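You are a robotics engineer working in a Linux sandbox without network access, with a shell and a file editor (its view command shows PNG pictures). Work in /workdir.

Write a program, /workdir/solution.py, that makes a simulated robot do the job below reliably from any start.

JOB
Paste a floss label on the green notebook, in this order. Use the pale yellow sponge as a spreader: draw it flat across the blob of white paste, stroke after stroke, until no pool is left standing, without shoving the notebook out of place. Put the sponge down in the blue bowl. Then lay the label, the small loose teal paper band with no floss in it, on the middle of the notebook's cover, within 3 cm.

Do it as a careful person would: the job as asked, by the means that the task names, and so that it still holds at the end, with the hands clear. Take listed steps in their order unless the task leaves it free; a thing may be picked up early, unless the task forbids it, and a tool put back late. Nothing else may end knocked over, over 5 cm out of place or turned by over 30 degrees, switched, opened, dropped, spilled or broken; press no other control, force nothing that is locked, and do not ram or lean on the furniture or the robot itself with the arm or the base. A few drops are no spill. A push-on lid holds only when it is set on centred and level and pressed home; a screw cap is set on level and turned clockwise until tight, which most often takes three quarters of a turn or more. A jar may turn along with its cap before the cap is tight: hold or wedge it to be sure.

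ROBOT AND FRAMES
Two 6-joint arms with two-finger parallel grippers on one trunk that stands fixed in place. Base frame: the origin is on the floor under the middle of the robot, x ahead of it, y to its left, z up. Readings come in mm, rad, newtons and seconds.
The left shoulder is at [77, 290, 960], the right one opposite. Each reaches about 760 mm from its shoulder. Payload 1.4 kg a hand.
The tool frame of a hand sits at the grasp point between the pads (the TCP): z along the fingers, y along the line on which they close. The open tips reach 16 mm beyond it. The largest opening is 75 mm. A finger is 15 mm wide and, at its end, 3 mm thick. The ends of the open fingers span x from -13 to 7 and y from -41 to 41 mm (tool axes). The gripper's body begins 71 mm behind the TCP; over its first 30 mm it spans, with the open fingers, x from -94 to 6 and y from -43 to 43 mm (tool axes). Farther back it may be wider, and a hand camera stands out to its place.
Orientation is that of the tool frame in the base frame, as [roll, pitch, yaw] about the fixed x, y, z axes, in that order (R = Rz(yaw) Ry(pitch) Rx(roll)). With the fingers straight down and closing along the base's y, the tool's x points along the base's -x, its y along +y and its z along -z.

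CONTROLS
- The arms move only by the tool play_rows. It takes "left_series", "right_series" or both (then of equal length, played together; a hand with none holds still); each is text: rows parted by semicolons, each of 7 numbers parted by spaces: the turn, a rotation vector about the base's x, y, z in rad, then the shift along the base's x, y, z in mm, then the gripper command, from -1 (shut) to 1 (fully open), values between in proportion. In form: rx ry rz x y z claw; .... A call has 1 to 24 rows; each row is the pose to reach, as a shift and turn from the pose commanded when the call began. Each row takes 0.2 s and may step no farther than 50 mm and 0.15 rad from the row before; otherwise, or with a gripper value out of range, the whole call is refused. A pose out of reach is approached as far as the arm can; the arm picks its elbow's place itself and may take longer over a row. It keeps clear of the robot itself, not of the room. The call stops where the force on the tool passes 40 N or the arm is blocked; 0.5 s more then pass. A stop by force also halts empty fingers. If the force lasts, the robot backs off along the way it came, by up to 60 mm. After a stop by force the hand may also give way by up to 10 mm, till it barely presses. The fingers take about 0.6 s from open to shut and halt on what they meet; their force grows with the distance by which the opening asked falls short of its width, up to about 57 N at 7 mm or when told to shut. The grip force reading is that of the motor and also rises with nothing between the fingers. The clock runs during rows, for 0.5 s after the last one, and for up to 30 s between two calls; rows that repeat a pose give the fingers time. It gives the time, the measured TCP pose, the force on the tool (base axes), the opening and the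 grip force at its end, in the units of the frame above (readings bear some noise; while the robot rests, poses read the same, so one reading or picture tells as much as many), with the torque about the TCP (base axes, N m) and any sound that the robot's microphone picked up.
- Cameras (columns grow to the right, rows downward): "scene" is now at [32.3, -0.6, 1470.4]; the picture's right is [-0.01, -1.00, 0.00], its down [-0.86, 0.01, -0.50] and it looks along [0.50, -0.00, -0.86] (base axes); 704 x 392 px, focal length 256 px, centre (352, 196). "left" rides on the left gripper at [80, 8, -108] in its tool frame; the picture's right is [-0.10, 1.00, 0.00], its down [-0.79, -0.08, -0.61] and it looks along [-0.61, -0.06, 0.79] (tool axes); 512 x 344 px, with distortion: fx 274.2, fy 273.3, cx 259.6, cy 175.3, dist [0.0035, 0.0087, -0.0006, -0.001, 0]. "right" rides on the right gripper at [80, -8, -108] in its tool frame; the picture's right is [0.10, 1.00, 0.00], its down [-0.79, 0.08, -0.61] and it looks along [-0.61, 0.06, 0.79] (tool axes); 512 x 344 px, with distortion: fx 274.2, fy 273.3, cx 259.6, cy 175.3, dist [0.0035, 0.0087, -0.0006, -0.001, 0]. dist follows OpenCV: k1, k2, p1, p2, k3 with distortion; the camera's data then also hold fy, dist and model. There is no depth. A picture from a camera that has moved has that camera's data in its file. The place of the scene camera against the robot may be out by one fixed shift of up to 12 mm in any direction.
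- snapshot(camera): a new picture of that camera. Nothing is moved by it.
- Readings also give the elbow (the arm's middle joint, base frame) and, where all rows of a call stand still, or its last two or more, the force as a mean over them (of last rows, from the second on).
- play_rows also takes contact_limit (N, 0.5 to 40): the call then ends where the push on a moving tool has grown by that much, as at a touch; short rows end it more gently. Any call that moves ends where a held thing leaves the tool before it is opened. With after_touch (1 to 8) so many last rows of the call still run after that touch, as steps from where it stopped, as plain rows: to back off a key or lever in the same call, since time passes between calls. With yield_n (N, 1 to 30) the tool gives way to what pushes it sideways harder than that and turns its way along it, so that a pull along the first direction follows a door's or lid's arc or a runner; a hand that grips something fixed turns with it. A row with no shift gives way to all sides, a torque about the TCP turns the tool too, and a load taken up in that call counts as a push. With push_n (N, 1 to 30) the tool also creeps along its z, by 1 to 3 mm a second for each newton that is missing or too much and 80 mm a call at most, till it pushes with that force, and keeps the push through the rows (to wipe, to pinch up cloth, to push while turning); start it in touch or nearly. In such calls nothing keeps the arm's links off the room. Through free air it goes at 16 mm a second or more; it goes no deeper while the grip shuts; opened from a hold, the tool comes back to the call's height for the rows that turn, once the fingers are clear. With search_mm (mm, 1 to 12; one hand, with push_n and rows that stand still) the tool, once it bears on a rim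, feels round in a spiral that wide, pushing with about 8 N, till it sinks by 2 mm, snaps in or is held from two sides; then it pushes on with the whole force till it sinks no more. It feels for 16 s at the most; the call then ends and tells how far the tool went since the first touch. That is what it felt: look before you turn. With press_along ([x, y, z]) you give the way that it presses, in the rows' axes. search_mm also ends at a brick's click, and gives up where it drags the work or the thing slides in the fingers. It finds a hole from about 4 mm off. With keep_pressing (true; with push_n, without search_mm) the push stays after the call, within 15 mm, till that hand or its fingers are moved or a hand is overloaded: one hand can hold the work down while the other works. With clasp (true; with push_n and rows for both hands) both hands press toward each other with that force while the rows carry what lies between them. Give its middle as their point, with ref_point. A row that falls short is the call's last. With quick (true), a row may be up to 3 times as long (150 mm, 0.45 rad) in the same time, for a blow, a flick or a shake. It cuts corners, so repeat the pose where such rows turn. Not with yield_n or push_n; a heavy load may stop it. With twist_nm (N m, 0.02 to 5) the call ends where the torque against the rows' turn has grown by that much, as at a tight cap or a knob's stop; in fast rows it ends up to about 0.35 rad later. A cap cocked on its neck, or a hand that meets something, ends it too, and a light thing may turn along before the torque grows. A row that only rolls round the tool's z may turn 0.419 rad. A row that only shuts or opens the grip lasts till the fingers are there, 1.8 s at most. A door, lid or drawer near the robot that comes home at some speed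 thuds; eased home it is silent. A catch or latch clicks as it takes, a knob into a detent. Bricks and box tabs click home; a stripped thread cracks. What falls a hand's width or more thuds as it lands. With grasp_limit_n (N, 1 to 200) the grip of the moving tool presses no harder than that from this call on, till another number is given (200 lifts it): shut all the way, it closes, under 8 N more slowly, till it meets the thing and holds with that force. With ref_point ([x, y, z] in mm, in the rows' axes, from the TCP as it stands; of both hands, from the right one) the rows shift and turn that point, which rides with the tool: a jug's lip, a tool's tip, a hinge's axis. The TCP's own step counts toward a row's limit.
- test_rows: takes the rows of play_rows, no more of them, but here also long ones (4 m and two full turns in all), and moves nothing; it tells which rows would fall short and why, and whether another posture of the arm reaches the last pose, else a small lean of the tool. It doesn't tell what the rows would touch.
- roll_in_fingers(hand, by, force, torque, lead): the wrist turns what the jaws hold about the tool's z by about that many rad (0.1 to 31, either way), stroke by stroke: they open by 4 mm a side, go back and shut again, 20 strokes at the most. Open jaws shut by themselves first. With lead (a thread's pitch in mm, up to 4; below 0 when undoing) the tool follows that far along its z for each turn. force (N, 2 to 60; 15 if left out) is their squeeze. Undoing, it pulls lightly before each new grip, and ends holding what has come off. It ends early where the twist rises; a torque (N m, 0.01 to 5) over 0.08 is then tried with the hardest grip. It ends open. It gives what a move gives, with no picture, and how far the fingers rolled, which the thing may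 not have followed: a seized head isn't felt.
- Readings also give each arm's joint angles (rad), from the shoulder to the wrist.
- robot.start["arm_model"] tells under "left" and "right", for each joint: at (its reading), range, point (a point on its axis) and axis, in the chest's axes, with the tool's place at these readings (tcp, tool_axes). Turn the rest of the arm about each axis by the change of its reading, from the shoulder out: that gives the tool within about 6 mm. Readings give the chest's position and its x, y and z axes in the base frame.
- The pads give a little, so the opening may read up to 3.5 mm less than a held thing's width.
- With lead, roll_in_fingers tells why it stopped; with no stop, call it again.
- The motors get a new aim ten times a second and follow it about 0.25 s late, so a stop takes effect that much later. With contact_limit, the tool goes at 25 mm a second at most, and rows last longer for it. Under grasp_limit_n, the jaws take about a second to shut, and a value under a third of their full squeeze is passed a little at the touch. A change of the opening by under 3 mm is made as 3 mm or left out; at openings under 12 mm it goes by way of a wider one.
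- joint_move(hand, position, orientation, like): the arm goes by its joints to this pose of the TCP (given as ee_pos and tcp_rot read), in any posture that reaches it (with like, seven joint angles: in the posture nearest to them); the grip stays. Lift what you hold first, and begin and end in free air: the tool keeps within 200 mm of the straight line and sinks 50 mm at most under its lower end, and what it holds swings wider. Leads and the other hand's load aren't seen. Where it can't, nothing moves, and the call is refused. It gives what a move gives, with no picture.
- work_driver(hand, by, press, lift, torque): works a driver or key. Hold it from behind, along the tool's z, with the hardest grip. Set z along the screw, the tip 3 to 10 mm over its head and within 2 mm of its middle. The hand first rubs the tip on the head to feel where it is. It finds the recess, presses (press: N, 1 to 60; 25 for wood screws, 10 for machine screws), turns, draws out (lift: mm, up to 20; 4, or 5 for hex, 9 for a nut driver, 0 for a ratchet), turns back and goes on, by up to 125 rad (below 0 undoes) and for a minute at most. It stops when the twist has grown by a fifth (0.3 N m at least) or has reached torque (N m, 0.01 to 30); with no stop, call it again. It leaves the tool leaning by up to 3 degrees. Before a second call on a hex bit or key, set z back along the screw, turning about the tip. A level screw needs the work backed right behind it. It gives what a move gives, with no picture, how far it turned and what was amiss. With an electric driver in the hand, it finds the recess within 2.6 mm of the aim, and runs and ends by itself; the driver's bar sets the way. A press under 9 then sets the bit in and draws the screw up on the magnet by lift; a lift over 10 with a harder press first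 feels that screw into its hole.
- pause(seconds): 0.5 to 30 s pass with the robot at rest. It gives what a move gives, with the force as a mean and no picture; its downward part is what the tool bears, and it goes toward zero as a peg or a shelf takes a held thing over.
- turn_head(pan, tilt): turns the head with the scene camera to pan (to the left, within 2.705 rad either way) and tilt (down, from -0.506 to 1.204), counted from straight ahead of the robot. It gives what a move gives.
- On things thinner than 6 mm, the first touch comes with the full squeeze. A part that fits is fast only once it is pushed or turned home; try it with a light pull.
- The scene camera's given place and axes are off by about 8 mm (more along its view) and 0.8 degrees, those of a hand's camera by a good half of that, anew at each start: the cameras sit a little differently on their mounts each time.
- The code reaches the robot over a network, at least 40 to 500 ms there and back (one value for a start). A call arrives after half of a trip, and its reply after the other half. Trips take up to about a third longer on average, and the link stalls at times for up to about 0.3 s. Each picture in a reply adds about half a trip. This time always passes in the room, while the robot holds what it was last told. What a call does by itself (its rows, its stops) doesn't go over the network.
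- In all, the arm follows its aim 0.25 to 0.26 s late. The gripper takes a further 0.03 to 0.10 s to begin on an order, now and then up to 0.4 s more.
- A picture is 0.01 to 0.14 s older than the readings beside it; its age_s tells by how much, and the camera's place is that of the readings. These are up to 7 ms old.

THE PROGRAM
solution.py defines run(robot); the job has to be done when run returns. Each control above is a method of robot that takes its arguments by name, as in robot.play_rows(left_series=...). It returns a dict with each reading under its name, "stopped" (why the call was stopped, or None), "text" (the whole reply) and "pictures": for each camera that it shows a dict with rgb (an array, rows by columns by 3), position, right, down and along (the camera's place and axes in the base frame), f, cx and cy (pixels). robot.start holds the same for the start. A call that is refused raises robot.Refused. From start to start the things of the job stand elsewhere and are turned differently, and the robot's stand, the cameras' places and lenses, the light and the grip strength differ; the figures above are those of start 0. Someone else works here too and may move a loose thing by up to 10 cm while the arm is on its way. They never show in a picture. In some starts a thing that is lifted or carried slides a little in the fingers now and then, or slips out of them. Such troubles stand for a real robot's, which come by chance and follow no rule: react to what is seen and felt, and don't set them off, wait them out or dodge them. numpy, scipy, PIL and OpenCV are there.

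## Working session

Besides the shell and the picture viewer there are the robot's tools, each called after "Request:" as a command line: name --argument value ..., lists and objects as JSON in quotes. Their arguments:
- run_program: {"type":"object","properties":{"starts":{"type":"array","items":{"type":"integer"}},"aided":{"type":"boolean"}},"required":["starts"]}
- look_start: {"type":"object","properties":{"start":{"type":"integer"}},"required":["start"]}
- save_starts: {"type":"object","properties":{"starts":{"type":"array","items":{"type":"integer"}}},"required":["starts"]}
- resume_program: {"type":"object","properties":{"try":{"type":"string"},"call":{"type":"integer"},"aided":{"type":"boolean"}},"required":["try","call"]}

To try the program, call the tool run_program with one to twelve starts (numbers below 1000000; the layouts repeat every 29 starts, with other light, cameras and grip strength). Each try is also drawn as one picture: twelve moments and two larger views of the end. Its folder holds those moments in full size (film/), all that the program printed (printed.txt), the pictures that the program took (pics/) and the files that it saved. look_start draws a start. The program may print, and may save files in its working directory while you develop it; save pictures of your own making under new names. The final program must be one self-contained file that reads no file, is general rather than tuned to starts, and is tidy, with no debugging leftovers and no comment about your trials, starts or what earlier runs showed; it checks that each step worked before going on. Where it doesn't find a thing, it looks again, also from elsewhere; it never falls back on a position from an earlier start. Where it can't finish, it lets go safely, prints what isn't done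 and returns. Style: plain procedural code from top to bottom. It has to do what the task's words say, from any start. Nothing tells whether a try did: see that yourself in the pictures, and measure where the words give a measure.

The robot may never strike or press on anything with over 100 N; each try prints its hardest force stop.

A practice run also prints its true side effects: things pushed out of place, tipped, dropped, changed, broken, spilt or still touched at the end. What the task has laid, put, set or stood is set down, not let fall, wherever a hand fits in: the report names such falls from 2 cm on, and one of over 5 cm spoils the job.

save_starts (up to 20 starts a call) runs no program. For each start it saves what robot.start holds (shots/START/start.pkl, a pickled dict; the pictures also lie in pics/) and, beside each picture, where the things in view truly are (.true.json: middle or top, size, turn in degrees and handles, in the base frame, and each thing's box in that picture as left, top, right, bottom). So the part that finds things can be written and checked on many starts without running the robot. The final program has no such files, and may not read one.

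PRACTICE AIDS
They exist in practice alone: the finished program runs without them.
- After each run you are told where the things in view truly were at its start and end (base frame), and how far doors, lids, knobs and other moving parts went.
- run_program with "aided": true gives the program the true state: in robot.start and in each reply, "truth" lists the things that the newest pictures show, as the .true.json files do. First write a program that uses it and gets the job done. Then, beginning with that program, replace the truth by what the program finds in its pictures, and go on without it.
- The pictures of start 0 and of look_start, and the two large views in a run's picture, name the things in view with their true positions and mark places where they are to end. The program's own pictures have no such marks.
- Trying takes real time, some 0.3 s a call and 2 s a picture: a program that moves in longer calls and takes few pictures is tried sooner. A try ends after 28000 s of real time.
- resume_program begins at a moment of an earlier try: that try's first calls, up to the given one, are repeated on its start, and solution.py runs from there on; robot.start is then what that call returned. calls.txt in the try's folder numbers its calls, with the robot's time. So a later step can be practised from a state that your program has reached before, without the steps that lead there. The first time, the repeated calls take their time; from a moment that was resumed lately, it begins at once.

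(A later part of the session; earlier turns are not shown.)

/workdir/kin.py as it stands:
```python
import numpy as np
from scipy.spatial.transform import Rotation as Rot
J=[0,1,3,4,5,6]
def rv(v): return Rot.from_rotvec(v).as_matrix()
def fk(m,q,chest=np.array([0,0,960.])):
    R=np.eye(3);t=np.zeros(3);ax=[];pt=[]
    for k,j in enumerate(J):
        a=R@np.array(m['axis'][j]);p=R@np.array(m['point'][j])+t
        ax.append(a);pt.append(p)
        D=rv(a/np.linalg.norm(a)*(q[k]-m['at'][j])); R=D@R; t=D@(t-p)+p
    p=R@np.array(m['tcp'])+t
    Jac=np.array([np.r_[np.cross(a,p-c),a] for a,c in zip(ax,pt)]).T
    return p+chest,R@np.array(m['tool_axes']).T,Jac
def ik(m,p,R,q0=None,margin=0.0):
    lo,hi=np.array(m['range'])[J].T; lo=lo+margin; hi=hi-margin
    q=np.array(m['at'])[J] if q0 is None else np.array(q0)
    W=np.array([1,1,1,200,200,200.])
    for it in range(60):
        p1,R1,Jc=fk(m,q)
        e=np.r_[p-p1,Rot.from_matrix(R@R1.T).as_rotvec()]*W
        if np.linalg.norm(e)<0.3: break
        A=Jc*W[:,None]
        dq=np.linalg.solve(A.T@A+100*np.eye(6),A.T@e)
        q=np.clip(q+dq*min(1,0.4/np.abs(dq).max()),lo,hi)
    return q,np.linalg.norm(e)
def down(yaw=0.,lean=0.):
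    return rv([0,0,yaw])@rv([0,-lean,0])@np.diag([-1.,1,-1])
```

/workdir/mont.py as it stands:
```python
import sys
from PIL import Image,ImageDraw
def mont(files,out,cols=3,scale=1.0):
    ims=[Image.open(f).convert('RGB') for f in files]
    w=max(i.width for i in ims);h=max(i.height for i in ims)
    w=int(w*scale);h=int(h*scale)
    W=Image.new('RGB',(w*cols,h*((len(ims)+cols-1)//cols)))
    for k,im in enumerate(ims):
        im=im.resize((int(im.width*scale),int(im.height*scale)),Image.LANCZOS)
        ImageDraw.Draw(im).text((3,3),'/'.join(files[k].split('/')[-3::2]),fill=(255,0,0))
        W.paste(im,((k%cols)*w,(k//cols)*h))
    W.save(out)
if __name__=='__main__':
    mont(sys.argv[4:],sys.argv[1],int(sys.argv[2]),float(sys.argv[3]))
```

```bash
cd /workdir; cat > ana1.py <<'E'
import pickle,numpy as np,sys
from kin import *
np.set_printoptions(suppress=True,linewidth=200)
L=pickle.load(open(sys.argv[1]+'/log.pkl','rb'));M=L[0][1]['arm_model'];h='right'
for t,r in L:
    if 'cmd' in r:
        q=np.array(r[h+'_joint angles'])[J]
        qc,_=ik(M[h],*r['cmd'],q0=q)
        Jc=fk(M[h],q)[2].copy(); Jc[:3]/=1000
        tau=Jc.T@np.r_[r[h+'_wrist_force'],r[h+'_ft_torque']]
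        print(t[:5],r['cmd'][0],np.round(r[h+'_ee_pos']-r['cmd'][0],1),'q',np.round(q*1000).astype(int),'lag',np.round((qc-q)*1000).astype(int),'tau',np.round(tau,2),r[h+'_wrist_force'])
E
python3 ana1.py runs/005_start0
```

```text
pause [ 600. -170.  840.] [-1.2  1.   3.5] q [ 241  812 1307  407 1574   -5] lag [-5 11 -7  1 -3  5] tau [ 0.47  1.04  1.77  1.17 -0.15  0.01] [-5.0, -0.4, -0.9]
pause [ 600. -170.  840.] [-1.1  1.   3.5] q [ 241  812 1307  407 1574   -5] lag [-5 11 -7  1 -3  5] tau [ 0.31  0.72  1.48  1.03 -0.1   0.  ] [-4.6, -0.6, -0.4]
pause [ 600. -170.  840.] [-0.9  0.9  3.6] q [ 241  813 1307  407 1574   -5] lag [-5 10 -7  1 -3  5] tau [ 0.4   0.78  1.53  1.09 -0.08 -0.01] [-4.6, -0.4, -0.4]
cmd [ [ 600. -170.  845.] [-1.   0.9 -0.4] q [ 239  813 1300  415 1574   -5] lag [-3  4 -9  9 -3  5] tau [ 0.42  0.8   1.7   1.2  -0.15  0.01] [-5.4, -0.6, -0.4]
cmd [ [ 600. -170.  850.] [-1.5  1.  -3.3] q [ 241  812 1290  431 1574   -3] lag [-5 -2 -9  8 -3  3] tau [-0.16  1.32  1.66  0.95  0.04 -0.02] [-3.6, -1.2, -1.8]
cmd [ [ 600. -170.  855.] [-1.3  0.9 -5.5] q [ 239  812 1278  449 1574   -3] lag [-3 -8 -7  6 -3  3] tau [ 0.26  1.03  1.14  0.62 -0.04 -0.04] [-2.2, -0.1, -1.5]
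cmd [ [ 600. -170.  860.] [ -3.3   0.1 -10.7] q [ 239  812 1276  461 1574   -5] lag [ -3 -14 -14  10  -3   5] tau [ 0.23  1.18  0.78  0.2  -0.08  0.05] [-0.3, 0.4, -2.3]
pause [ 600. -170.  860.] [ -3.1   0.1 -10.2] q [ 239  812 1274  461 1574   -3] lag [ -3 -14 -13  10  -3   3] tau [ 0.13  1.33  0.98  0.36 -0.02 -0.  ] [-0.6, 0.1, -2.4]
cmd [ [ 600. -170.  855.] [-1.9  0.4 -5. ] q [ 239  812 1274  456 1574   -3] lag [-3 -8 -3 -1 -3  3] tau [-0.03  0.36  0.62  0.43  0.01 -0.03] [-1.7, -0.5, -0.3]
cmd [ [ 600. -170.  850.] [0.  0.8 0.7] q [ 239  812 1278  443 1574   -3] lag [-3 -2  3 -3 -3  3] tau [ 0.19 -0.78 -1.37 -0.89 -0.07 -0.03] [3.9, 1.2, 0.8]
cmd [ [ 600. -170.  845.] [1.2 1.1 4.7] q [ 239  812 1283  429 1574   -3] lag [-3  5  7 -5 -3  3] tau [ 0.06 -0.71 -0.75 -0.36 -0.    0.03] [1.4, 0.5, 1.2]
cmd [ [ 600. -170.  840.] [1.8 1.4 8.1] q [ 239  812 1290  415 1574   -3] lag [-3 11 10 -7 -3  3] tau [-0.01 -0.84 -0.36  0.02  0.02 -0.03] [-0.7, -0.2, 1.8]
cmd [ [ 600. -170.  835.] [1.5 1.2 7.4] q [ 239  820 1299  403 1574   -3] lag [ -3  10   9 -10  -3   3] tau [-0.18 -0.73 -0.41 -0.06  0.07 -0.05] [-0.1, -0.4, 1.5]
cmd [ [ 600. -170.  830.] [1.7 1.1 8. ] q [ 239  826 1311  384 1574   -3] lag [-3 11  5 -6 -3  3] tau [ 0.46 -0.55 -0.22  0.02 -0.15  0.  ] [-0.7, 0.6, 1.2]
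pause [ 600. -170.  830.] [1.6 1.  7.7] q [ 239  826 1311  384 1574   -3] lag [-3 11  5 -6 -3  3] tau [ 0.04 -0.92 -0.24  0.14 -0.01 -0.01] [-1.5, -0.3, 2.1]
cmd [ [ 600. -150.  830.] [-0.5 -2.8  2.1] q [ 271  846 1292  389 1590   24] lag [  4  12 -14   6   3   8] tau [-0.44  0.67  1.91  1.43  0.11 -0.06] [-6.3, -2.6, 0.3]
cmd [ [ 600. -130.  830.] [-0.2 -0.9  4. ] q [ 311  866 1251  403 1611   56] lag [  2  16 -18  14   4   7] tau [-0.28  0.69  1.96  1.5   0.07 -0.09] [-6.6, -2.7, 0.3]
cmd [ [ 600. -150.  830.] [-0.7  0.8 -3.1] q [ 279  866 1276  398 1602   35] lag [-4 -8  2 -3 -9 -3] tau [ 0.55  0.01 -0.42 -0.38 -0.15  0.06] [1.6, 1.5, -0.5]
cmd [ [ 600. -170.  830.] [-2.  -0.7 -8. ] q [ 239  853 1312  382 1581    3] lag [ -3 -16   4  -4 -10  -3] tau [ 0.32 -0.5  -1.94 -1.52 -0.07  0.03] [6.9, 2.3, -0.9]
cmd [ [ 580. -170.  830.] [-0.2 -2.4 -7.1] q [ 244  780 1443  321 1583    5] lag [  2 -18   9  -4  -7   3] tau [-0.1  -0.29 -1.55 -1.17  0.05 -0.02] [5.7, 1.2, -0.9]
cmd [ [ 560. -170.  830.] [-0.5 -1.4 -5.9] q [ 255  709 1567  271 1583   10] lag [  2 -17   8  -7  -1   7] tau [ 0.32 -0.41 -1.9  -1.35 -0.11 -0.  ] [6.3, 2.2, -0.9]
cmd [ [ 580. -170.  830.] [0.9 1.5 7.3] q [ 250  742 1464  304 1581   10] lag [ -4  19 -11  13  -5  -2] tau [-0.25 -0.29  0.94  0.84  0.1  -0.01] [-4.6, -1.6, 1.6]
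cmd [ [ 600. -170.  830.] [-1.   0.8  3.1] q [ 241  824 1333  365 1580    3] lag [ -5  13 -16  12  -9  -3] tau [ 0.43  0.55  1.62  1.17 -0.07  0.11] [-5.8, -0.4, 0.2]
cmd [ [ 600. -170.  870.] [ -4.1  -0.9 -14.2] q [ 237  805 1257  492 1578    2] lag [ -1 -18 -17  12  -7  -2] tau [ 0.28  0.95 -0.11 -0.49 -0.07  0.03] [3.1, 1.3, -2.4]
cmd [ [ 600. -170.  830.] [ 4.6  1.  11.5] q [ 237  820 1309  377 1578    2] lag [-1 16  8  0 -7 -2] tau [ 0.32 -2.21 -1.97 -0.87 -0.08  0.09] [2.4, 1.3, 3.7]
cmd [ [ 600. -170.  825.] [1.6 0.8 5.8] q [ 239  836 1316  370 1578    2] lag [-3  8  8 -7 -7 -2] tau [-0.27 -0.87 -0.46 -0.06  0.12 -0.02] [-0.2, -0.5, 1.8]
cmd [ [ 600. -170.  820.] [1.8 1.  7.8] q [ 239  840 1325  354 1578    2] lag [-3 12  6 -6 -7 -2] tau [ 0.11 -1.06 -0.6  -0.13 -0.    0.03] [-0.3, 0.2, 2.1]
cmd [ [ 600. -170.  815.] [2.2 0.8 8.2] q [ 239  846 1333  339 1578    2] lag [-3 14  5 -6 -7 -2] tau [-0.09 -1.07 -2.05 -1.34  0.09  0.  ] [6.1, 1.4, 0.6]
cmd [ [ 600. -170.  810.] [2.4 1.2 8.7] q [ 239  855 1339  325 1578    2] lag [-3 13  5 -6 -7 -2] tau [ 0.37 -1.12 -0.64 -0.12 -0.12  0.09] [-0.3, 0.7, 2.3]
cmd [ [ 600. -170.  805.] [1.7 1.3 8.2] q [ 239  862 1346  312 1578    2] lag [-3 14  4 -8 -7 -2] tau [ 0.21 -0.93 -0.26  0.12 -0.04  0.03] [-1.4, 0.1, 2.2]
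cmd [ [ 600. -170.  800.] [2.7 1.2 8.1] q [ 239  873 1349  297 1578    2] lag [-3 12  7 -7 -7 -2] tau [-0.58 -0.8  -0.37  0.01  0.18  0.02] [-0.2, -1.0, 1.8]
cmd [ [ 600. -170.  795.] [2.6 1.5 7.4] q [ 239  885 1349  286 1578    3] lag [-3  9 11 -9 -7 -3] tau [ 0.2  -0.9  -0.62 -0.22 -0.03  0.05] [0.2, 0.5, 1.6]
cmd [ [ 600. -170.  790.] [2.4 1.4 8.8] q [ 239  890 1358  271 1578    3] lag [-3 13  7 -8 -7 -3] tau [ 0.16 -1.26 -0.87 -0.29 -0.02  0.06] [0.4, 0.5, 2.3]
cmd [ [ 600. -170.  785.] [2.6 1.3 8.4] q [ 239  901 1363  257 1578    2] lag [-3 11  6 -8 -7 -2] tau [ 0.25 -1.34 -0.81 -0.21 -0.04  0.02] [-0.1, 0.5, 2.6]
cmd [ [ 600. -170.  780.] [2.  0.6 7. ] q [ 239  911 1368  244 1578    2] lag [-3 11  5 -8 -7 -2] tau [ 0.06 -0.45  0.3   0.4   0.    0.03] [-2.4, -0.4, 1.7]
cmd [ [ 600. -170.  775.] [3.  1.2 8.9] q [ 239  918 1370  230 1578    3] lag [-3 14  6 -7 -7 -3] tau [ 0.63 -0.93 -0.51 -0.1  -0.15  0.05] [-0.4, 1.1, 1.9]
cmd [ [ 600. -170.  770.] [3.1 1.3 8.1] q [ 239  930 1372  218 1578    3] lag [-3 12  7 -8 -7 -3] tau [ 0.02 -0.65 -0.5  -0.19  0.03  0.06] [0.5, 0.3, 1.1]
cmd [ [ 600. -170.  765.] [ 3.   1.1 12.2] q [ 239  932 1372  213 1578    3] lag [ -3  20  10 -16  -7  -3] tau [ 0.16 -2.06 -1.14 -0.27  0.04  0.02] [-0.4, 0.3, 4.1]
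cmd [ [ 600. -170.  760.] [ 3.1  1.  16.9] q [ 239  932 1372  213 1578    3] lag [ -3  31  11 -28  -7  -3] tau [ 0.16 -2.19 -0.66  0.17  0.07  0.03] [-2.7, -0.2, 5.2]
cmd [ [ 600. -170.  755.] [ 3.2  1.2 21.5] q [ 239  934 1374  209 1578    3] lag [ -3  40  11 -37  -7  -3] tau [ 0.06 -3.75 -1.18  0.16  0.24  0.02] [-4.7, -0.7, 8.6]
cmd [ [ 600. -170.  750.] [ 3.2  1.2 26.3] q [ 239  934 1375  209 1580    3] lag [ -3  51  11 -49  -9  -3] tau [ 0.1  -4.58 -1.97 -0.17  0.3   0.02] [-3.3, -0.2, 9.9]
pause [ 600. -170.  750.] [ 3.2  1.2 26.3] q [ 239  934 1375  208 1580    3] lag [ -3  51  11 -48  -9  -3] tau [ 0.52 -4.64 -1.9  -0.08  0.15  0.05] [-3.9, 0.4, 10.2]
cmd [ [ 600. -170.  755.] [ 3.2  1.3 21.5] q [ 239  932 1375  209 1581    3] lag [ -3  42  10 -37 -10  -3] tau [ 0.62 -3.96 -1.85 -0.27  0.07  0.02] [-2.5, 0.8, 8.3]
cmd [ [ 600. -170.  760.] [ 3.2  1.3 16.8] q [ 239  932 1375  209 1581    3] lag [ -3  30  10 -25 -10  -3] tau [ 0.   -2.88 -1.54 -0.38  0.23  0.02] [-0.9, 0.1, 5.7]
cmd [ [ 600. -170.  765.] [ 3.   1.2 12.2] q [ 239  932 1375  209 1581    3] lag [ -3  20   7 -12 -10  -3] tau [ 0.18 -2.14 -0.96 -0.13  0.12  0.02] [-1.5, 0.2, 4.5]
cmd [ [ 600. -170.  770.] [3.  1.2 7.5] q [ 239  930 1375  211 1581    3] lag [ -3  12   4  -1 -10  -3] tau [ 0.19 -1.09 -0.74 -0.28  0.1   0.02] [0.2, 0.6, 1.9]
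cmd [ [ 600. -170.  775.] [3.2 1.  2.6] q [ 239  930 1374  211 1580    3] lag [-3  2  2 12 -9 -3] tau [ 0.82 -0.89 -0.85 -0.46 -0.1   0.09] [0.8, 1.9, 1.1]
cmd [ [ 600. -170.  780.] [ 3.2  1.  -2.1] q [ 239  930 1374  213 1580    2] lag [-3 -8 -1 23 -9 -2] tau [-0.19  0.17 -0.51 -0.49  0.14  0.01] [2.5, 0.4, -1.3]
cmd [ [ 600. -170.  785.] [ 1.5  0.5 -6.7] q [ 239  929 1372  223 1580    2] lag [ -3 -17  -2  26  -9  -2] tau [0.11 0.73 0.35 0.02 0.   0.02] [0.2, 0.3, -1.6]
cmd [ [ 600. -170.  790.] [ -2.7  -0.6 -11.1] q [ 239  923 1370  251 1580    2] lag [ -3 -20  -4  11  -9  -2] tau [ 0.03  0.91  0.33 -0.04  0.01  0.02] [0.8, 0.3, -2.1]
cmd [ [ 600. -170.  795.] [ -4.   -0.8 -11.8] q [ 239  913 1368  269 1580    2] lag [ -3 -20  -7   7  -9  -2] tau [ 0.16  0.82  0.58  0.19 -0.02  0.07] [-0.5, 0.3, -1.5]
cmd [ [ 600. -170.  800.] [ -4.1  -0.9 -10.9] q [ 239  899 1368  281 1580    2] lag [ -3 -14 -12   9  -9  -2] tau [ 0.61  1.28  0.95  0.37 -0.15  0.02] [-1.0, 0.9, -2.2]
```

```bash
cd /workdir; cat > lib1.py <<'E'
import pickle, cv2
LOG=[]
S={}
CMD={}
GRIP={'left':1.,'right':1.}
PLAY=np.array([3,14,10,8,6,4])*1e-3
def note(r,tag=''):
    S.update({k:v for k,v in r.items() if k not in('pictures',)})
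    LOG.append((tag,r))
    return r
def dump():
    pickle.dump(LOG,open('log.pkl','wb'))
def pose(h):
    return np.array(S[h+'_ee_pos'],float), Rot.from_euler('xyz',S[h+'_tcp_rot']).as_matrix()
def begin(robot):
    note(robot.start,'start')
    for h in GRIP: CMD[h]=pose(h)
def joints(h): return np.array(S[h+'_joint angles'])[J]
def txt(rs): return '; '.join(' '.join('%.4f'%v for v in r) for r in rs)
def command(robot,h,p,R,grip=None,step=40,hold=1,tag='',**kw):
    p0,R0=CMD[h]
    if grip is not None: GRIP[h]=grip
    dp=np.array(p)-p0; dr=Rot.from_matrix(R@R0.T).as_rotvec()
    n=max(1,int(np.ceil(max(np.linalg.norm(dp)/step,np.linalg.norm(dr)/0.13))))
    fr=[(i+1)/n for i in range(n)]+[1.]*hold
    r=note(robot.play_rows(**{h+'_series':txt([np.r_[dr*f,dp*f,GRIP[h]] for f in fr])},**kw),tag)
    CMD[h]=(np.array(p,float),R); r['cmd']=CMD[h]
    print(tag,h,'t',r['t'],r[h+'_ee_pos'],'lag',np.round(pose(h)[0]-p,1),np.round(Rot.from_matrix(pose(h)[1]@R.T).as_rotvec(),3),'F',r[h+'_wrist_force'],'T',r[h+'_ft_torque'],'gap',r[h+'_finger_gap'],r[h+'_gripper_force'],r['stopped'],[v for k,v in r.items() if 'reach' in k])
    return r
def go(robot,h,p,R,**kw):
    m=S['arm_model'][h]; q=joints(h)
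    qt,e=ik(m,np.array(p,float),R,q)
    if e>1: print('unreachable',e)
    p1,R1,_=fk(m,qt+PLAY*np.clip((qt-q)/0.004,-1,1))
    r=command(robot,h,p1,R1,**kw); print('   err',np.round(pose(h)[0]-p,1),np.round(Rot.from_matrix(pose(h)[1]@R.T).as_rotvec(),3))
    return r
def by(robot,h,d,**kw):
    return command(robot,h,CMD[h][0]+d,CMD[h][1],**kw)
def snap(robot,c,tag=''):
    r=robot.snapshot(camera=c); LOG.append((tag or 'snap',r)); return r
def wrap(a,per=np.pi): return (a+per/2)%per-per/2
SH={'left':np.array([60,300.]),'right':np.array([60,-300.])}
def az(h,p): d=np.array(p[:2])-SH[h]; return np.arctan2(d[1],d[0])
def truth(r): return {t['name']:t for t in r['truth'] if 'centre' in t}
def touch(robot,h,extra=4,step=4,tag='touch'):
    for i in range(20):
        by(robot,h,[0,0,-step],tag=tag)
        if pose(h)[0][2]-CMD[h][0][2]>9+extra: return
E
cat kin.py lib1.py > solution.py; cat >> solution.py <<'E'
def run(robot):
    begin(robot)
    T=truth(robot.start)
    nb=np.array(T['pattern notebook']['centre']);sp=np.array(T['dabbing sponge']['centre'])
    c=np.array(T['dabbing sponge']['corners']); e=[c[1]-c[0],c[2]-c[1]]; e=max(e,key=np.linalg.norm)
    a=az('right',sp); yaw=a+wrap(np.arctan2(e[1],e[0])-a)
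    L=np.radians(35);h='right'
    go(robot,'left',[455,175,830],down(-0.95,0.25),tag='watch')
    R=down(yaw,L)
    go(robot,h,sp+[0,0,80],R,tag='above')
    go(robot,h,sp+[0,0,12],R,tag='above2')
    touch(robot,h); snap(robot,h)
    go(robot,h,pose(h)[0]+[0,0,8],R,tag='rise')
    r=by(robot,h,[0,0,0],grip=-1,hold=2,grasp_limit_n=6,tag='grip'); snap(robot,h)
    z0=S['right_ee_pos'][2]
    by(robot,h,[0,0,50],tag='lift'); snap(robot,h)
    a=az(h,nb); R=down(a,L); t=np.array([-np.sin(a),np.cos(a),0]); u=np.array([np.cos(a),np.sin(a),0])
    p=nb-t*50; p[2]=z0+13+25
    go(robot,h,p,R,tag='overnb')
    go(robot,h,p-[0,0,18],R,tag='overnb')
    touch(robot,h); snap(robot,h); snap(robot,'left')
    for i in range(4):
        r=by(robot,h,t*25,step=8,tag='stroke'); print(truth(snap(robot,'left')))
    by(robot,h,[0,0,70],tag='lift'); snap(robot,h); snap(robot,'left')
    by(robot,h,-u*100-t*100,tag='back'); snap(robot,h); snap(robot,'left');snap(robot,'scene')
    dump()
E
cat > show.sh <<'E'
#!/bin/bash
# usage: show.sh rundir skip count cols scale
python3 mont.py /tmp/a.png ${4:-3} ${5:-1} $(ls $1/pics/*.png | tail -n +$(($2+1)) | head -$3)
E
chmod +x show.sh
```

```text
(no output)
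```

Request:
run_program --starts '[0]' --aided true

```text
start 0: the program ran to its end; ended at 45 s after 35 calls; force stops 0; side effects: sponge is still touched; picture: runs/006_start0/film.png
truly, at the start (base frame, mm): dabbing sponge middle [485.0, -141.0, 774.0]; water bowl top [563.0, -369.0, 765.0], turned 86.0 degrees; pattern notebook middle [540.0, 50.0, 766.0], turned 0.0 degrees; water bowl middle [563.0, -369.0, 788.0], turned 86.0 degrees
truly, at the end (base frame, mm): dabbing sponge middle [498.0, -32.0, 787.0]; empty skein band middle [451.0, 246.0, 763.0], turned 25.0 degrees; pattern notebook middle [540.0, 50.0, 766.0], turned 0.0 degrees; practice hoop middle [740.0, -148.0, 765.0], turned -70.0 degrees; floss cone middle [715.0, -320.0, 824.0], turned -90.0 degrees; linen cloth middle [786.0, 284.0, 764.0], its own corners [[738.0, 260.0, 788.0], [748.0, 189.0, 762.0], [857.0, 205.0, 761.0], [841.0, 383.0, 760.0]], 95% lying open; tiger embroidery hoop middle [814.0, 251.0, 767.0], turned -90.0 degrees; floss bobbin middle [900.0, -150.0, 763.0], turned -65.0 degrees; empty spool middle [830.0, -305.0, 780.0], turned -90.0 degrees; floss bobbin middle [905.0, -205.0, 763.0], turned -105.0 degrees; empty spool middle [815.0, -350.0, 780.0], turned -90.0 degrees
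truly, parts that move: winder chuck turns from 0 (shut) to 360 (open) degrees: 0 at the start, 0 to 0 on the way, 0 at the end; winder crank turns from 0 (shut) to 360 (open) degrees: 0 at the start, 0 to 0 on the way, 0 at the end
kein': {'name': 'floss skein', 'centre': [920.0, 272.0, 768.0], 'size': [149.0, 94.0, 15.0], 'yaw': -90.0, 'tilt': 0, 'foot_top_z': [761.0, 776.0]}}
stroke right t 38.8 [520.2, 87.7, 799.2] lag [12.9 -1.6 16.4] [ 0.021 -0.048 -0.01 ] F [-4.8, -6.3, 2.0] T [0.02, -0.06, 0.07] gap 35.9 3.9 None []
{'dabbing sponge': {'name': 'dabbing sponge', 'centre': [527.0, 84.0, 787.0], 'corners': [[569.0, 84.0, 785.0], [542.0, 123.0, 791.0], [486.0, 83.0, 790.0], [513.0, 44.0, 783.0]], 'top_z': 802.0}, 'empty skein band': {'name': 'empty skein band', 'centre': [451.0, 246.0, 763.0], 'size': [29.0, 20.0, 6.0], 'yaw': 25.0, 'tilt': 0, 'foot_top_z': [760.0, 766.0]}, 'pattern notebook': {'name': 'pattern notebook', 'centre': [540.0, 50.0, 766.0], 'size': [155.0, 210.0, 13.0], 'yaw': 0.0, 'tilt': 0, 'foot_top_z': [760.0, 773.0]}, 'practice hoop': {'name': 'practice hoop', 'centre': [740.0, -148.0, 765.0], 'size': [158.0, 169.0, 11.0], 'yaw': -70.0, 'tilt': 0, 'foot_top_z': [760.0, 771.0]}, 'linen cloth': {'name': 'linen cloth', 'centre': [786.0, 284.0, 764.0], 'corners': [[881.0, 259.0, 760.0], [841.0, 383.0, 760.0], [709.0, 260.0, 764.0], [748.0, 189.0, 762.0]], 'top_z': 788.0, 'own_corners': [[738.0, 260.0, 788.0], [748.0, 189.0, 762.0], [857.0, 205.0, 761.0], [841.0, 383.0, 760.0]], 'lies_open': 0.95}, 'tiger embroidery hoop': {'name': 'tiger embroidery hoop', 'centre': [814.0, 251.0, 767.0], 'size': [108.0, 116.0, 13.0], 'yaw': -90.0, 'tilt': 0, 'foot_top_z': [760.0, 773.0]}, 'flame floss skein': {'name': 'flame floss skein', 'centre': [906.0, 259.0, 768.0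], 'size': [155.0, 93.0, 15.0], 'yaw': -90.0, 'tilt': 0, 'foot_top_z': [761.0, 776.0]}, 'floss skein': {'name': 'floss skein', 'centre': [920.0, 272.0, 768.0], 'size': [149.0, 94.0, 15.0], 'yaw': -90.0, 'tilt': 0, 'foot_top_z': [761.0, 776.0]}, 'floss bobbin': {'name': 'floss bobbin', 'centre': [900.0, -150.0, 763.0], 'size': [32.0, 38.0, 6.0], 'yaw': -65.0, 'tilt': 0, 'foot_top_z': [760.0, 766.0]}, 'floss cone': {'name': 'floss cone', 'centre': [715.0, -320.0, 824.0], 'size': [48.0, 47.0, 96.0], 'yaw': -90.0, 'tilt': 0, 'foot_top_z': [776.0, 872.0]}}
lift right t 40.5 [520.2, 87.8, 799.3] lag [ 12.9  -1.5 -53.5] [ 0.021 -0.048 -0.01 ] F [-3.2, -4.8, 2.0] T [0.04, -0.05, 0.02] gap 35.9 4.5 None ['row 1 (row 1: the arm would meet the other arm; short by 33.0 mm and 0.0 rad)']
back right t 43.6 [494.3, -35.4, 795.6] lag [  8.9  15.  -57.2] [ 0.045 -0.046  0.008] F [5.5, 5.1, 1.0] T [0.0, 0.05, -0.06] gap 35.9 4.8 None []
```

```bash
cd /workdir; R=runs/006_start0; grep -v '^{' $R/printed.txt | cut -c1-250; ./show.sh $R 5 12
```

```text
watch left t 2.5 [448.3, 176.5, 822.9] lag [-3.6  0.1  0.7] [0.003 0.003 0.003] F [-3.5, 1.1, 0.7] T [0.04, 0.02, 0.0] gap 75.0 0.1 None []
   err [-6.7  1.5 -7.1] [0.002 0.019 0.001]
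above right t 5.8 [480.4, -141.8, 846.0] lag [-1.3 -0.1  0.4] [0.    0.    0.004] F [-1.2, -1.9, 0.5] T [-0.02, 0.12, 0.01] gap 75.0 0.1 None []
   err [-4.6 -0.8 -8. ] [-0.008  0.014  0.   ]
above2 right t 7.4 [484.4, -140.9, 782.9] lag [3.7 2.2 5. ] [ 0.    -0.01  -0.002] F [-0.1, 0.5, 1.4] T [-0.02, 0.06, -0.05] gap 75.0 0.0 None []
   err [-0.6  0.1 -3.1] [-0.003  0.006 -0.001]
touch right t 8.6 [483.6, -141.3, 778.8] lag [2.9 1.8 4.9] [ 0.    -0.01  -0.002] F [0.2, 0.2, 1.6] T [-0.03, 0.05, 0.01] gap 75.0 0.1 None []
touch right t 9.9 [483.9, -141.3, 777.2] lag [3.2 1.8 7.3] [ 0.001 -0.011 -0.004] F [-0.5, 0.6, 4.2] T [-0.14, 0.07, -0.05] gap 75.0 0.1 None []
touch right t 11.2 [483.8, -141.0, 776.9] lag [ 3.1  2.1 11. ] [ 0.001 -0.011 -0.002] F [-2.5, -0.7, 6.2] T [-0.22, 0.08, -0.08] gap 75.0 0.0 None []
touch right t 12.5 [483.9, -141.4, 776.7] lag [ 3.2  1.7 14.8] [-0.    -0.013 -0.003] F [-3.8, -0.3, 10.2] T [-0.32, 0.07, -0.16] gap 75.0 0.1 None []
rise right t 14.4 [479.9, -142.4, 780.2] lag [-4.  -1.7 -9.5] [-0.011  0.021 -0.002] F [3.3, 1.4, -2.5] T [-0.04, 0.02, -0.07] gap 75.0 0.0 None []
   err [-4.  -1.  -4.5] [-0.005  0.017  0.002]
grip right t 18.2 [483.1, -141.0, 785.5] lag [-0.8 -0.3 -4.2] [-0.003  0.004  0.   ] F [3.1, 1.9, 0.3] T [-0.02, 0.04, -0.01] gap 35.9 4.3 None []
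lift right t 20.3 [480.4, -142.6, 831.8] lag [-3.5 -1.9 -7.9] [-0.004  0.009  0.   ] F [-1.2, -0.7, -1.8] T [0.0, -0.05, -0.02] gap 35.9 4.4 None []
overnb right t 23.0 [570.6, 8.6, 823.4] lag [ 3.4 -2.7  5.3] [ 0.004 -0.009 -0.01 ] F [-11.3, -6.7, 0.7] T [0.03, -0.11, -0.02] gap 35.9 3.4 None []
   err [ 1.1 -1.  -0.1] [-0.     0.002 -0.001]
overnb right t 24.3 [569.0, 8.4, 804.2] lag [ 2.8 -0.1  9.4] [ 0.011 -0.012 -0.001] F [1.0, -0.8, 1.9] T [-0.05, 0.05, 0.01] gap 35.9 3.9 None []
   err [-0.5 -1.2 -1.3] [ 0.     0.    -0.001]
touch right t 25.7 [568.7, 8.3, 800.2] lag [ 2.5 -0.2  9.4] [ 0.011 -0.012 -0.001] F [1.1, 0.3, 2.0] T [-0.04, 0.13, 0.01] gap 35.9 3.5 None []
touch right t 27.0 [569.7, 8.6, 799.0] lag [ 3.5  0.1 12.2] [ 0.013 -0.015 -0.001] F [-0.3, 0.6, 2.7] T [-0.05, 0.1, -0.04] gap 35.9 3.9 None []
touch right t 28.3 [570.2, 9.5, 797.9] lag [ 4.   1.  15.1] [ 0.013 -0.019 -0.002] F [-0.8, -1.0, 3.4] T [-0.04, 0.03, -0.02] gap 35.9 4.0 None []
stroke right t 31.4 [567.0, 19.7, 795.9] lag [15.5 -9.  13.1] [-0.002 -0.05  -0.023] F [5.3, -0.1, 2.7] T [-0.04, 0.06, 0.03] gap 35.9 4.3 None []
stroke right t 33.9 [554.1, 42.3, 796.6] lag [17.3 -6.6 13.8] [ 0.004 -0.058 -0.022] F [0.7, -3.4, 2.2] T [0.02, 0.01, 0.06] gap 35.9 3.6 None []
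stroke right t 36.4 [539.4, 63.6, 797.5] lag [17.4 -5.5 14.7] [ 0.01  -0.059 -0.022] F [0.0, -3.4, 1.3] T [-0.03, 0.0, 0.07] gap 35.9 4.4 None []
stroke right t 38.8 [520.2, 87.7, 799.2] lag [12.9 -1.6 16.4] [ 0.021 -0.048 -0.01 ] F [-4.8, -6.3, 2.0] T [0.02, -0.06, 0.07] gap 35.9 3.9 None []
lift right t 40.5 [520.2, 87.8, 799.3] lag [ 12.9  -1.5 -53.5] [ 0.021 -0.048 -0.01 ] F [-3.2, -4.8, 2.0] T [0.04, -0.05, 0.02] gap 35.9 4.5 None ['row 1 (row 1: the arm would meet the other arm; short by 33.0 mm and 0.0 rad)']
back right t 43.6 [494.3, -35.4, 795.6] lag [  8.9  15.  -57.2] [ 0.045 -0.046  0.008] F [5.5, 5.1, 1.0] T [0.0, 0.05, -0.06] gap 35.9 4.8 None []
```

View /tmp/a.png

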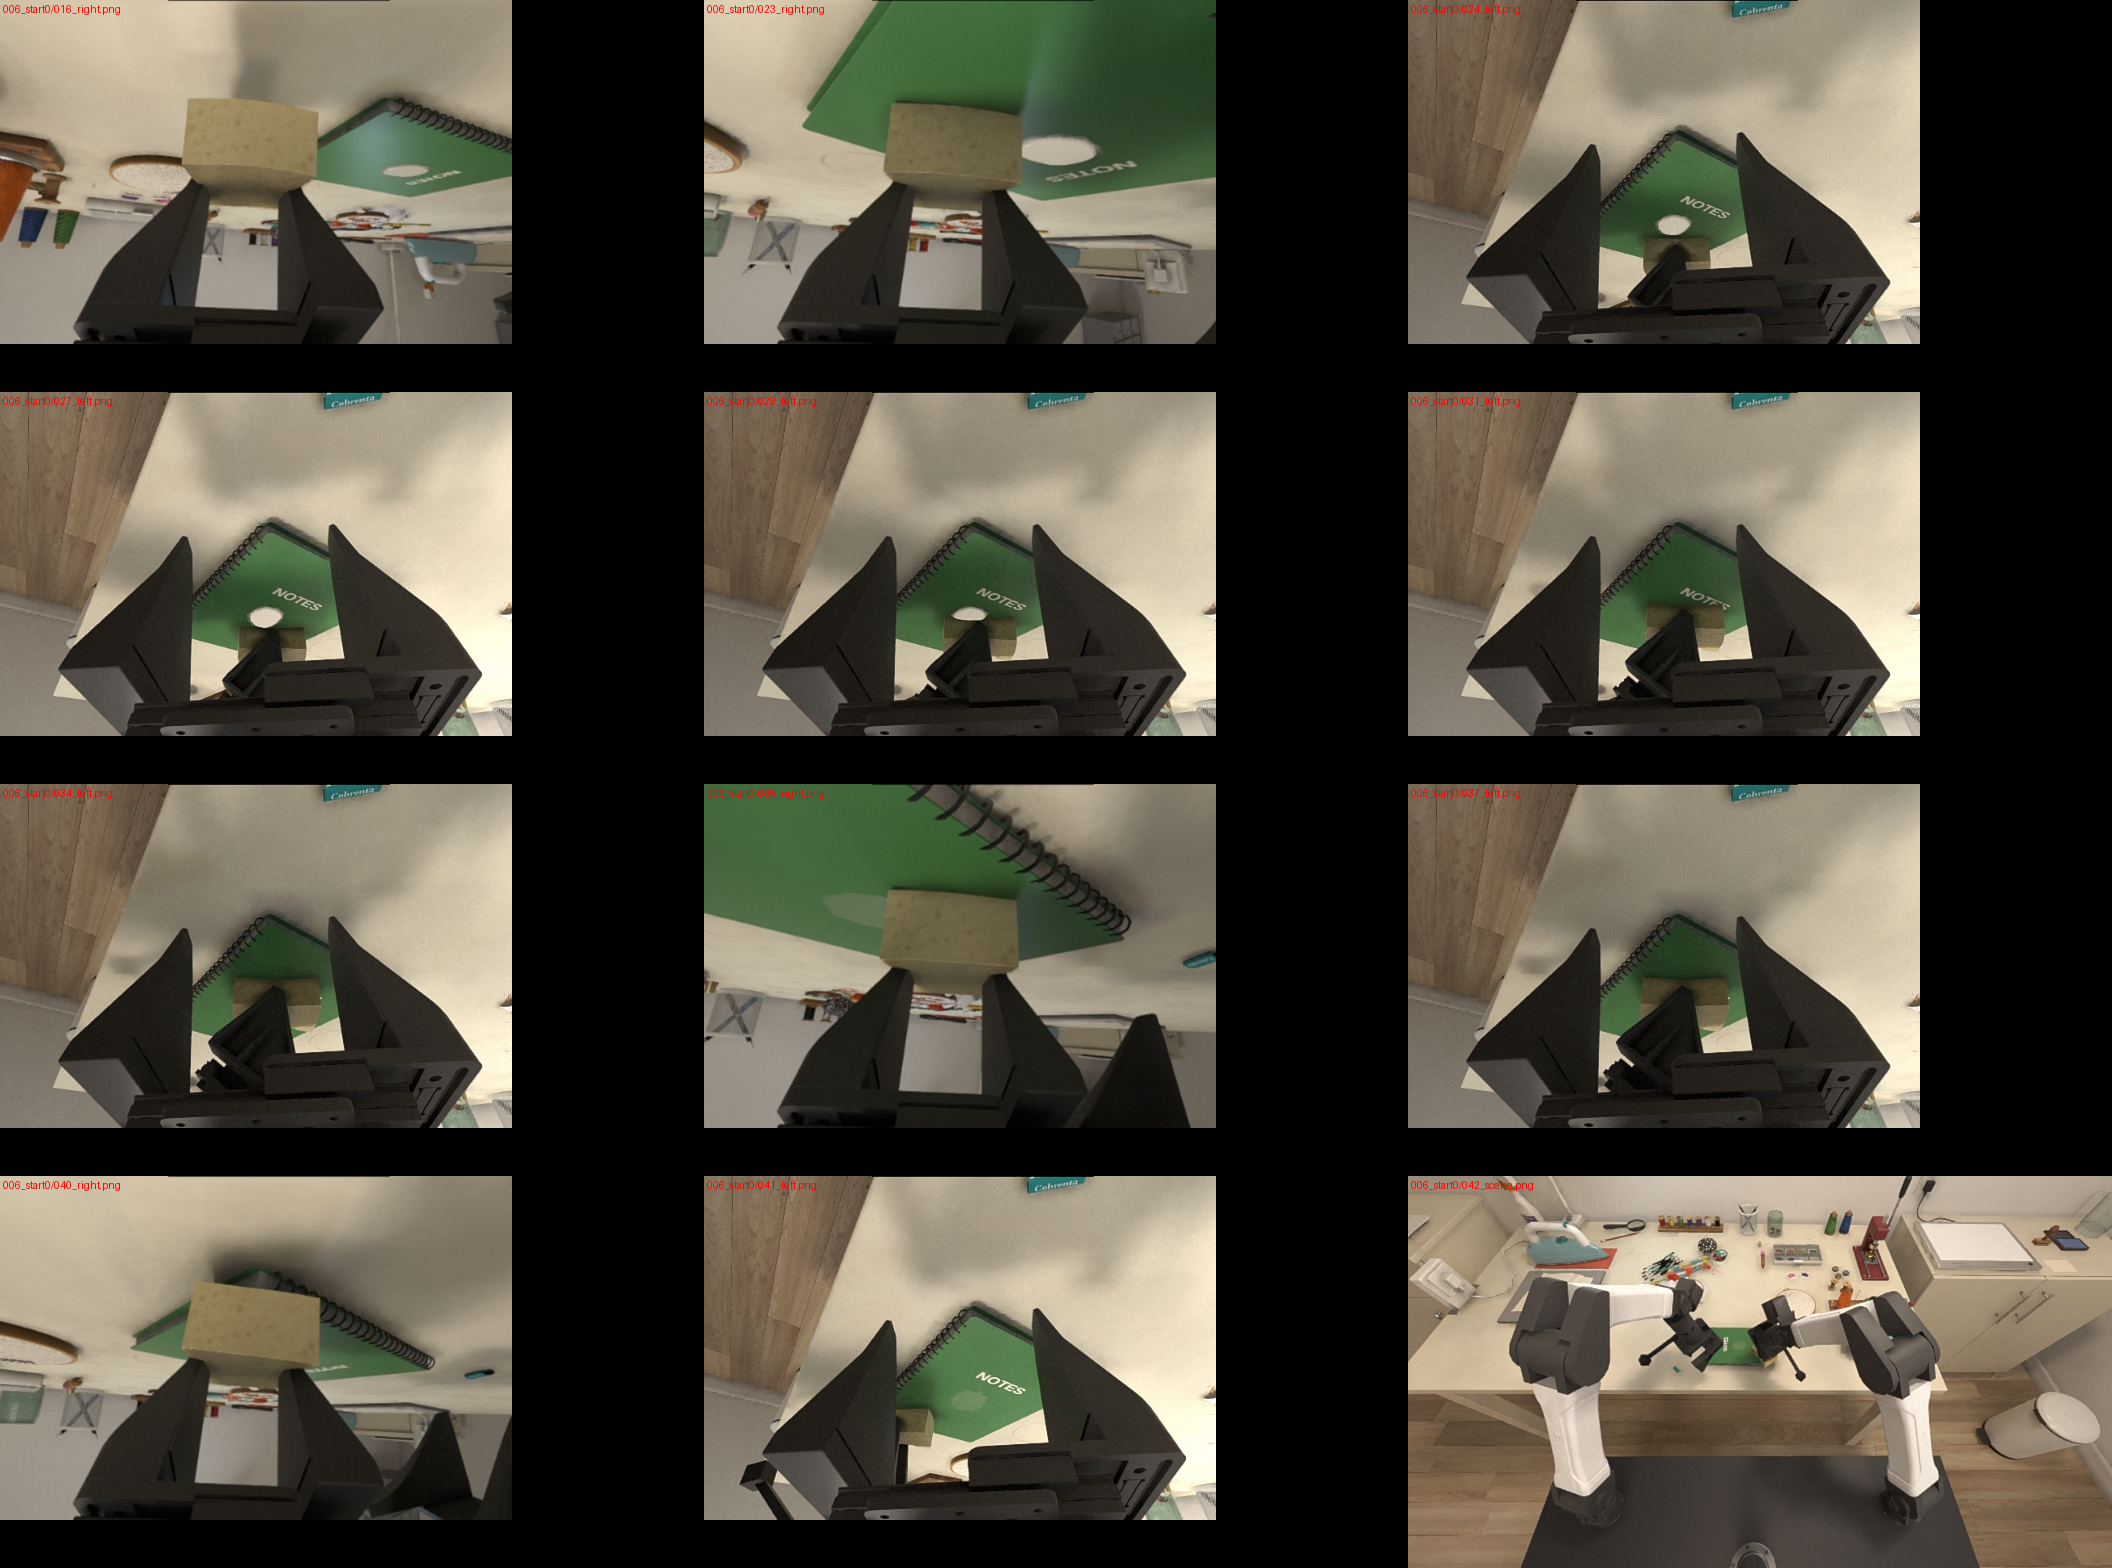

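```bash
cd /workdir; python3 -c "
from PIL import Image
R='runs/006_start0/pics/'
W=Image.new('RGB',(1500,1000))
for k,(f,b) in enumerate([('027_left',(180,130,360,310)),('029_left',(180,130,360,310)),('034_left',(180,130,360,310)),('036_right',(80,40,260,220)),('041_left',(180,130,360,310)),('042_scene',(290,130,380,220))]):
    W.paste(Image.open(R+f+'.png').crop(b).resize((500,500),Image.LANCZOS),((k%3)*500,(k//3)*500))
W.save('/tmp/b.png')"
```

```text
(no output)
```

View /tmp/b.png

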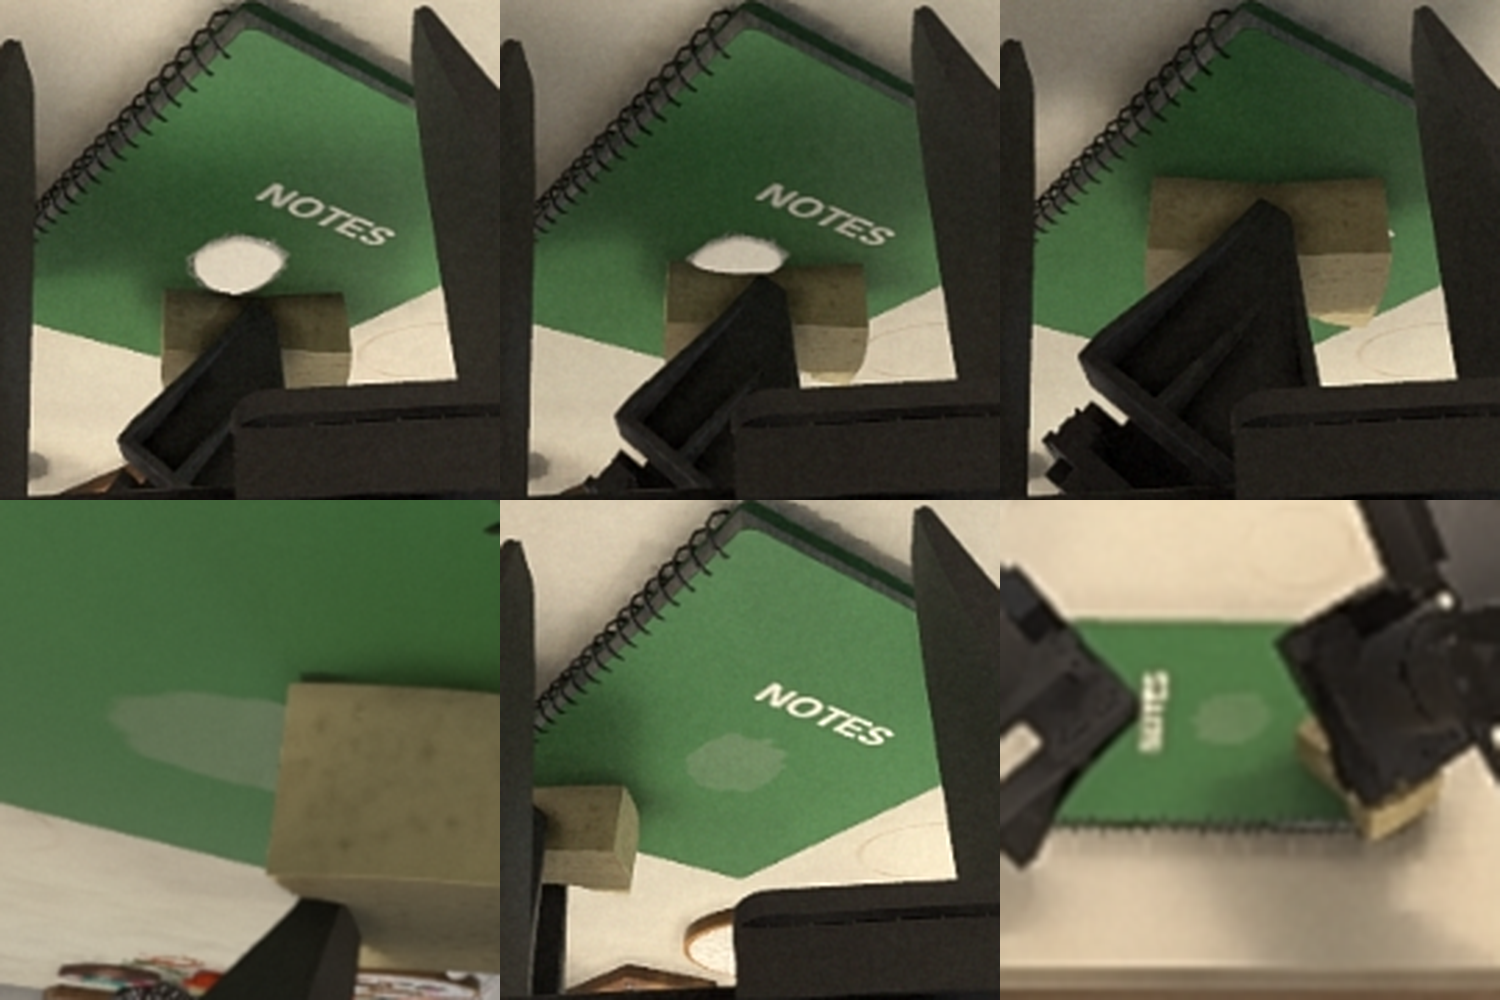

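```bash
cd /workdir; cat kin.py lib1.py > solution.py; cat >> solution.py <<'E'
def run(robot):
    begin(robot)
    T=truth(robot.start)
    nb=np.array(T['pattern notebook']['centre']);sp=np.array(T['dabbing sponge']['centre'])
    c=np.array(T['dabbing sponge']['corners']); e=[c[1]-c[0],c[2]-c[1]]; e=max(e,key=np.linalg.norm)
    a=az('right',sp); yaw=a+wrap(np.arctan2(e[1],e[0])-a)
    L=np.radians(35);h='right'
    go(robot,'left',[300,400,950],down(0.3,0.25),tag='park')
    R=down(yaw,L)
    go(robot,h,sp+[0,0,80],R,tag='above')
    go(robot,h,sp+[0,0,12],R,tag='above2')
    touch(robot,h,extra=0)
    go(robot,h,pose(h)[0]+[0,0,8],R,tag='rise')
    r=by(robot,h,[0,0,0],grip=-1,hold=2,grasp_limit_n=6,tag='grip')
    z0=S['right_ee_pos'][2]
    by(robot,h,[0,0,50],tag='lift')
    a=az(h,nb); R=down(a,L); t=np.array([-np.sin(a),np.cos(a),0]); u=np.array([np.cos(a),np.sin(a),0])
    def look():
        p=nb+u*10; p[2]=z0+13+70
        go(robot,h,p,down(a,np.radians(33)),tag='look'); print(truth(snap(robot,h)).get('pattern notebook'))
    look()
    for k,(s,ln) in enumerate([(1,45),(1,100),(-1,100),(1,100),(-1,100),(1,100),(-1,100),(1,100)]):
        p=nb-t*50*s; p[2]=z0+13+20
        go(robot,h,p,R,tag='overnb')
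        go(robot,h,p-[0,0,16],R,tag='overnb')
        touch(robot,h)
        r=by(robot,h,t*ln*s,step=8,tag='stroke')
        by(robot,h,[0,0,45],tag='lift')
        look()
    dump()
E
```

```text
(no output)
```

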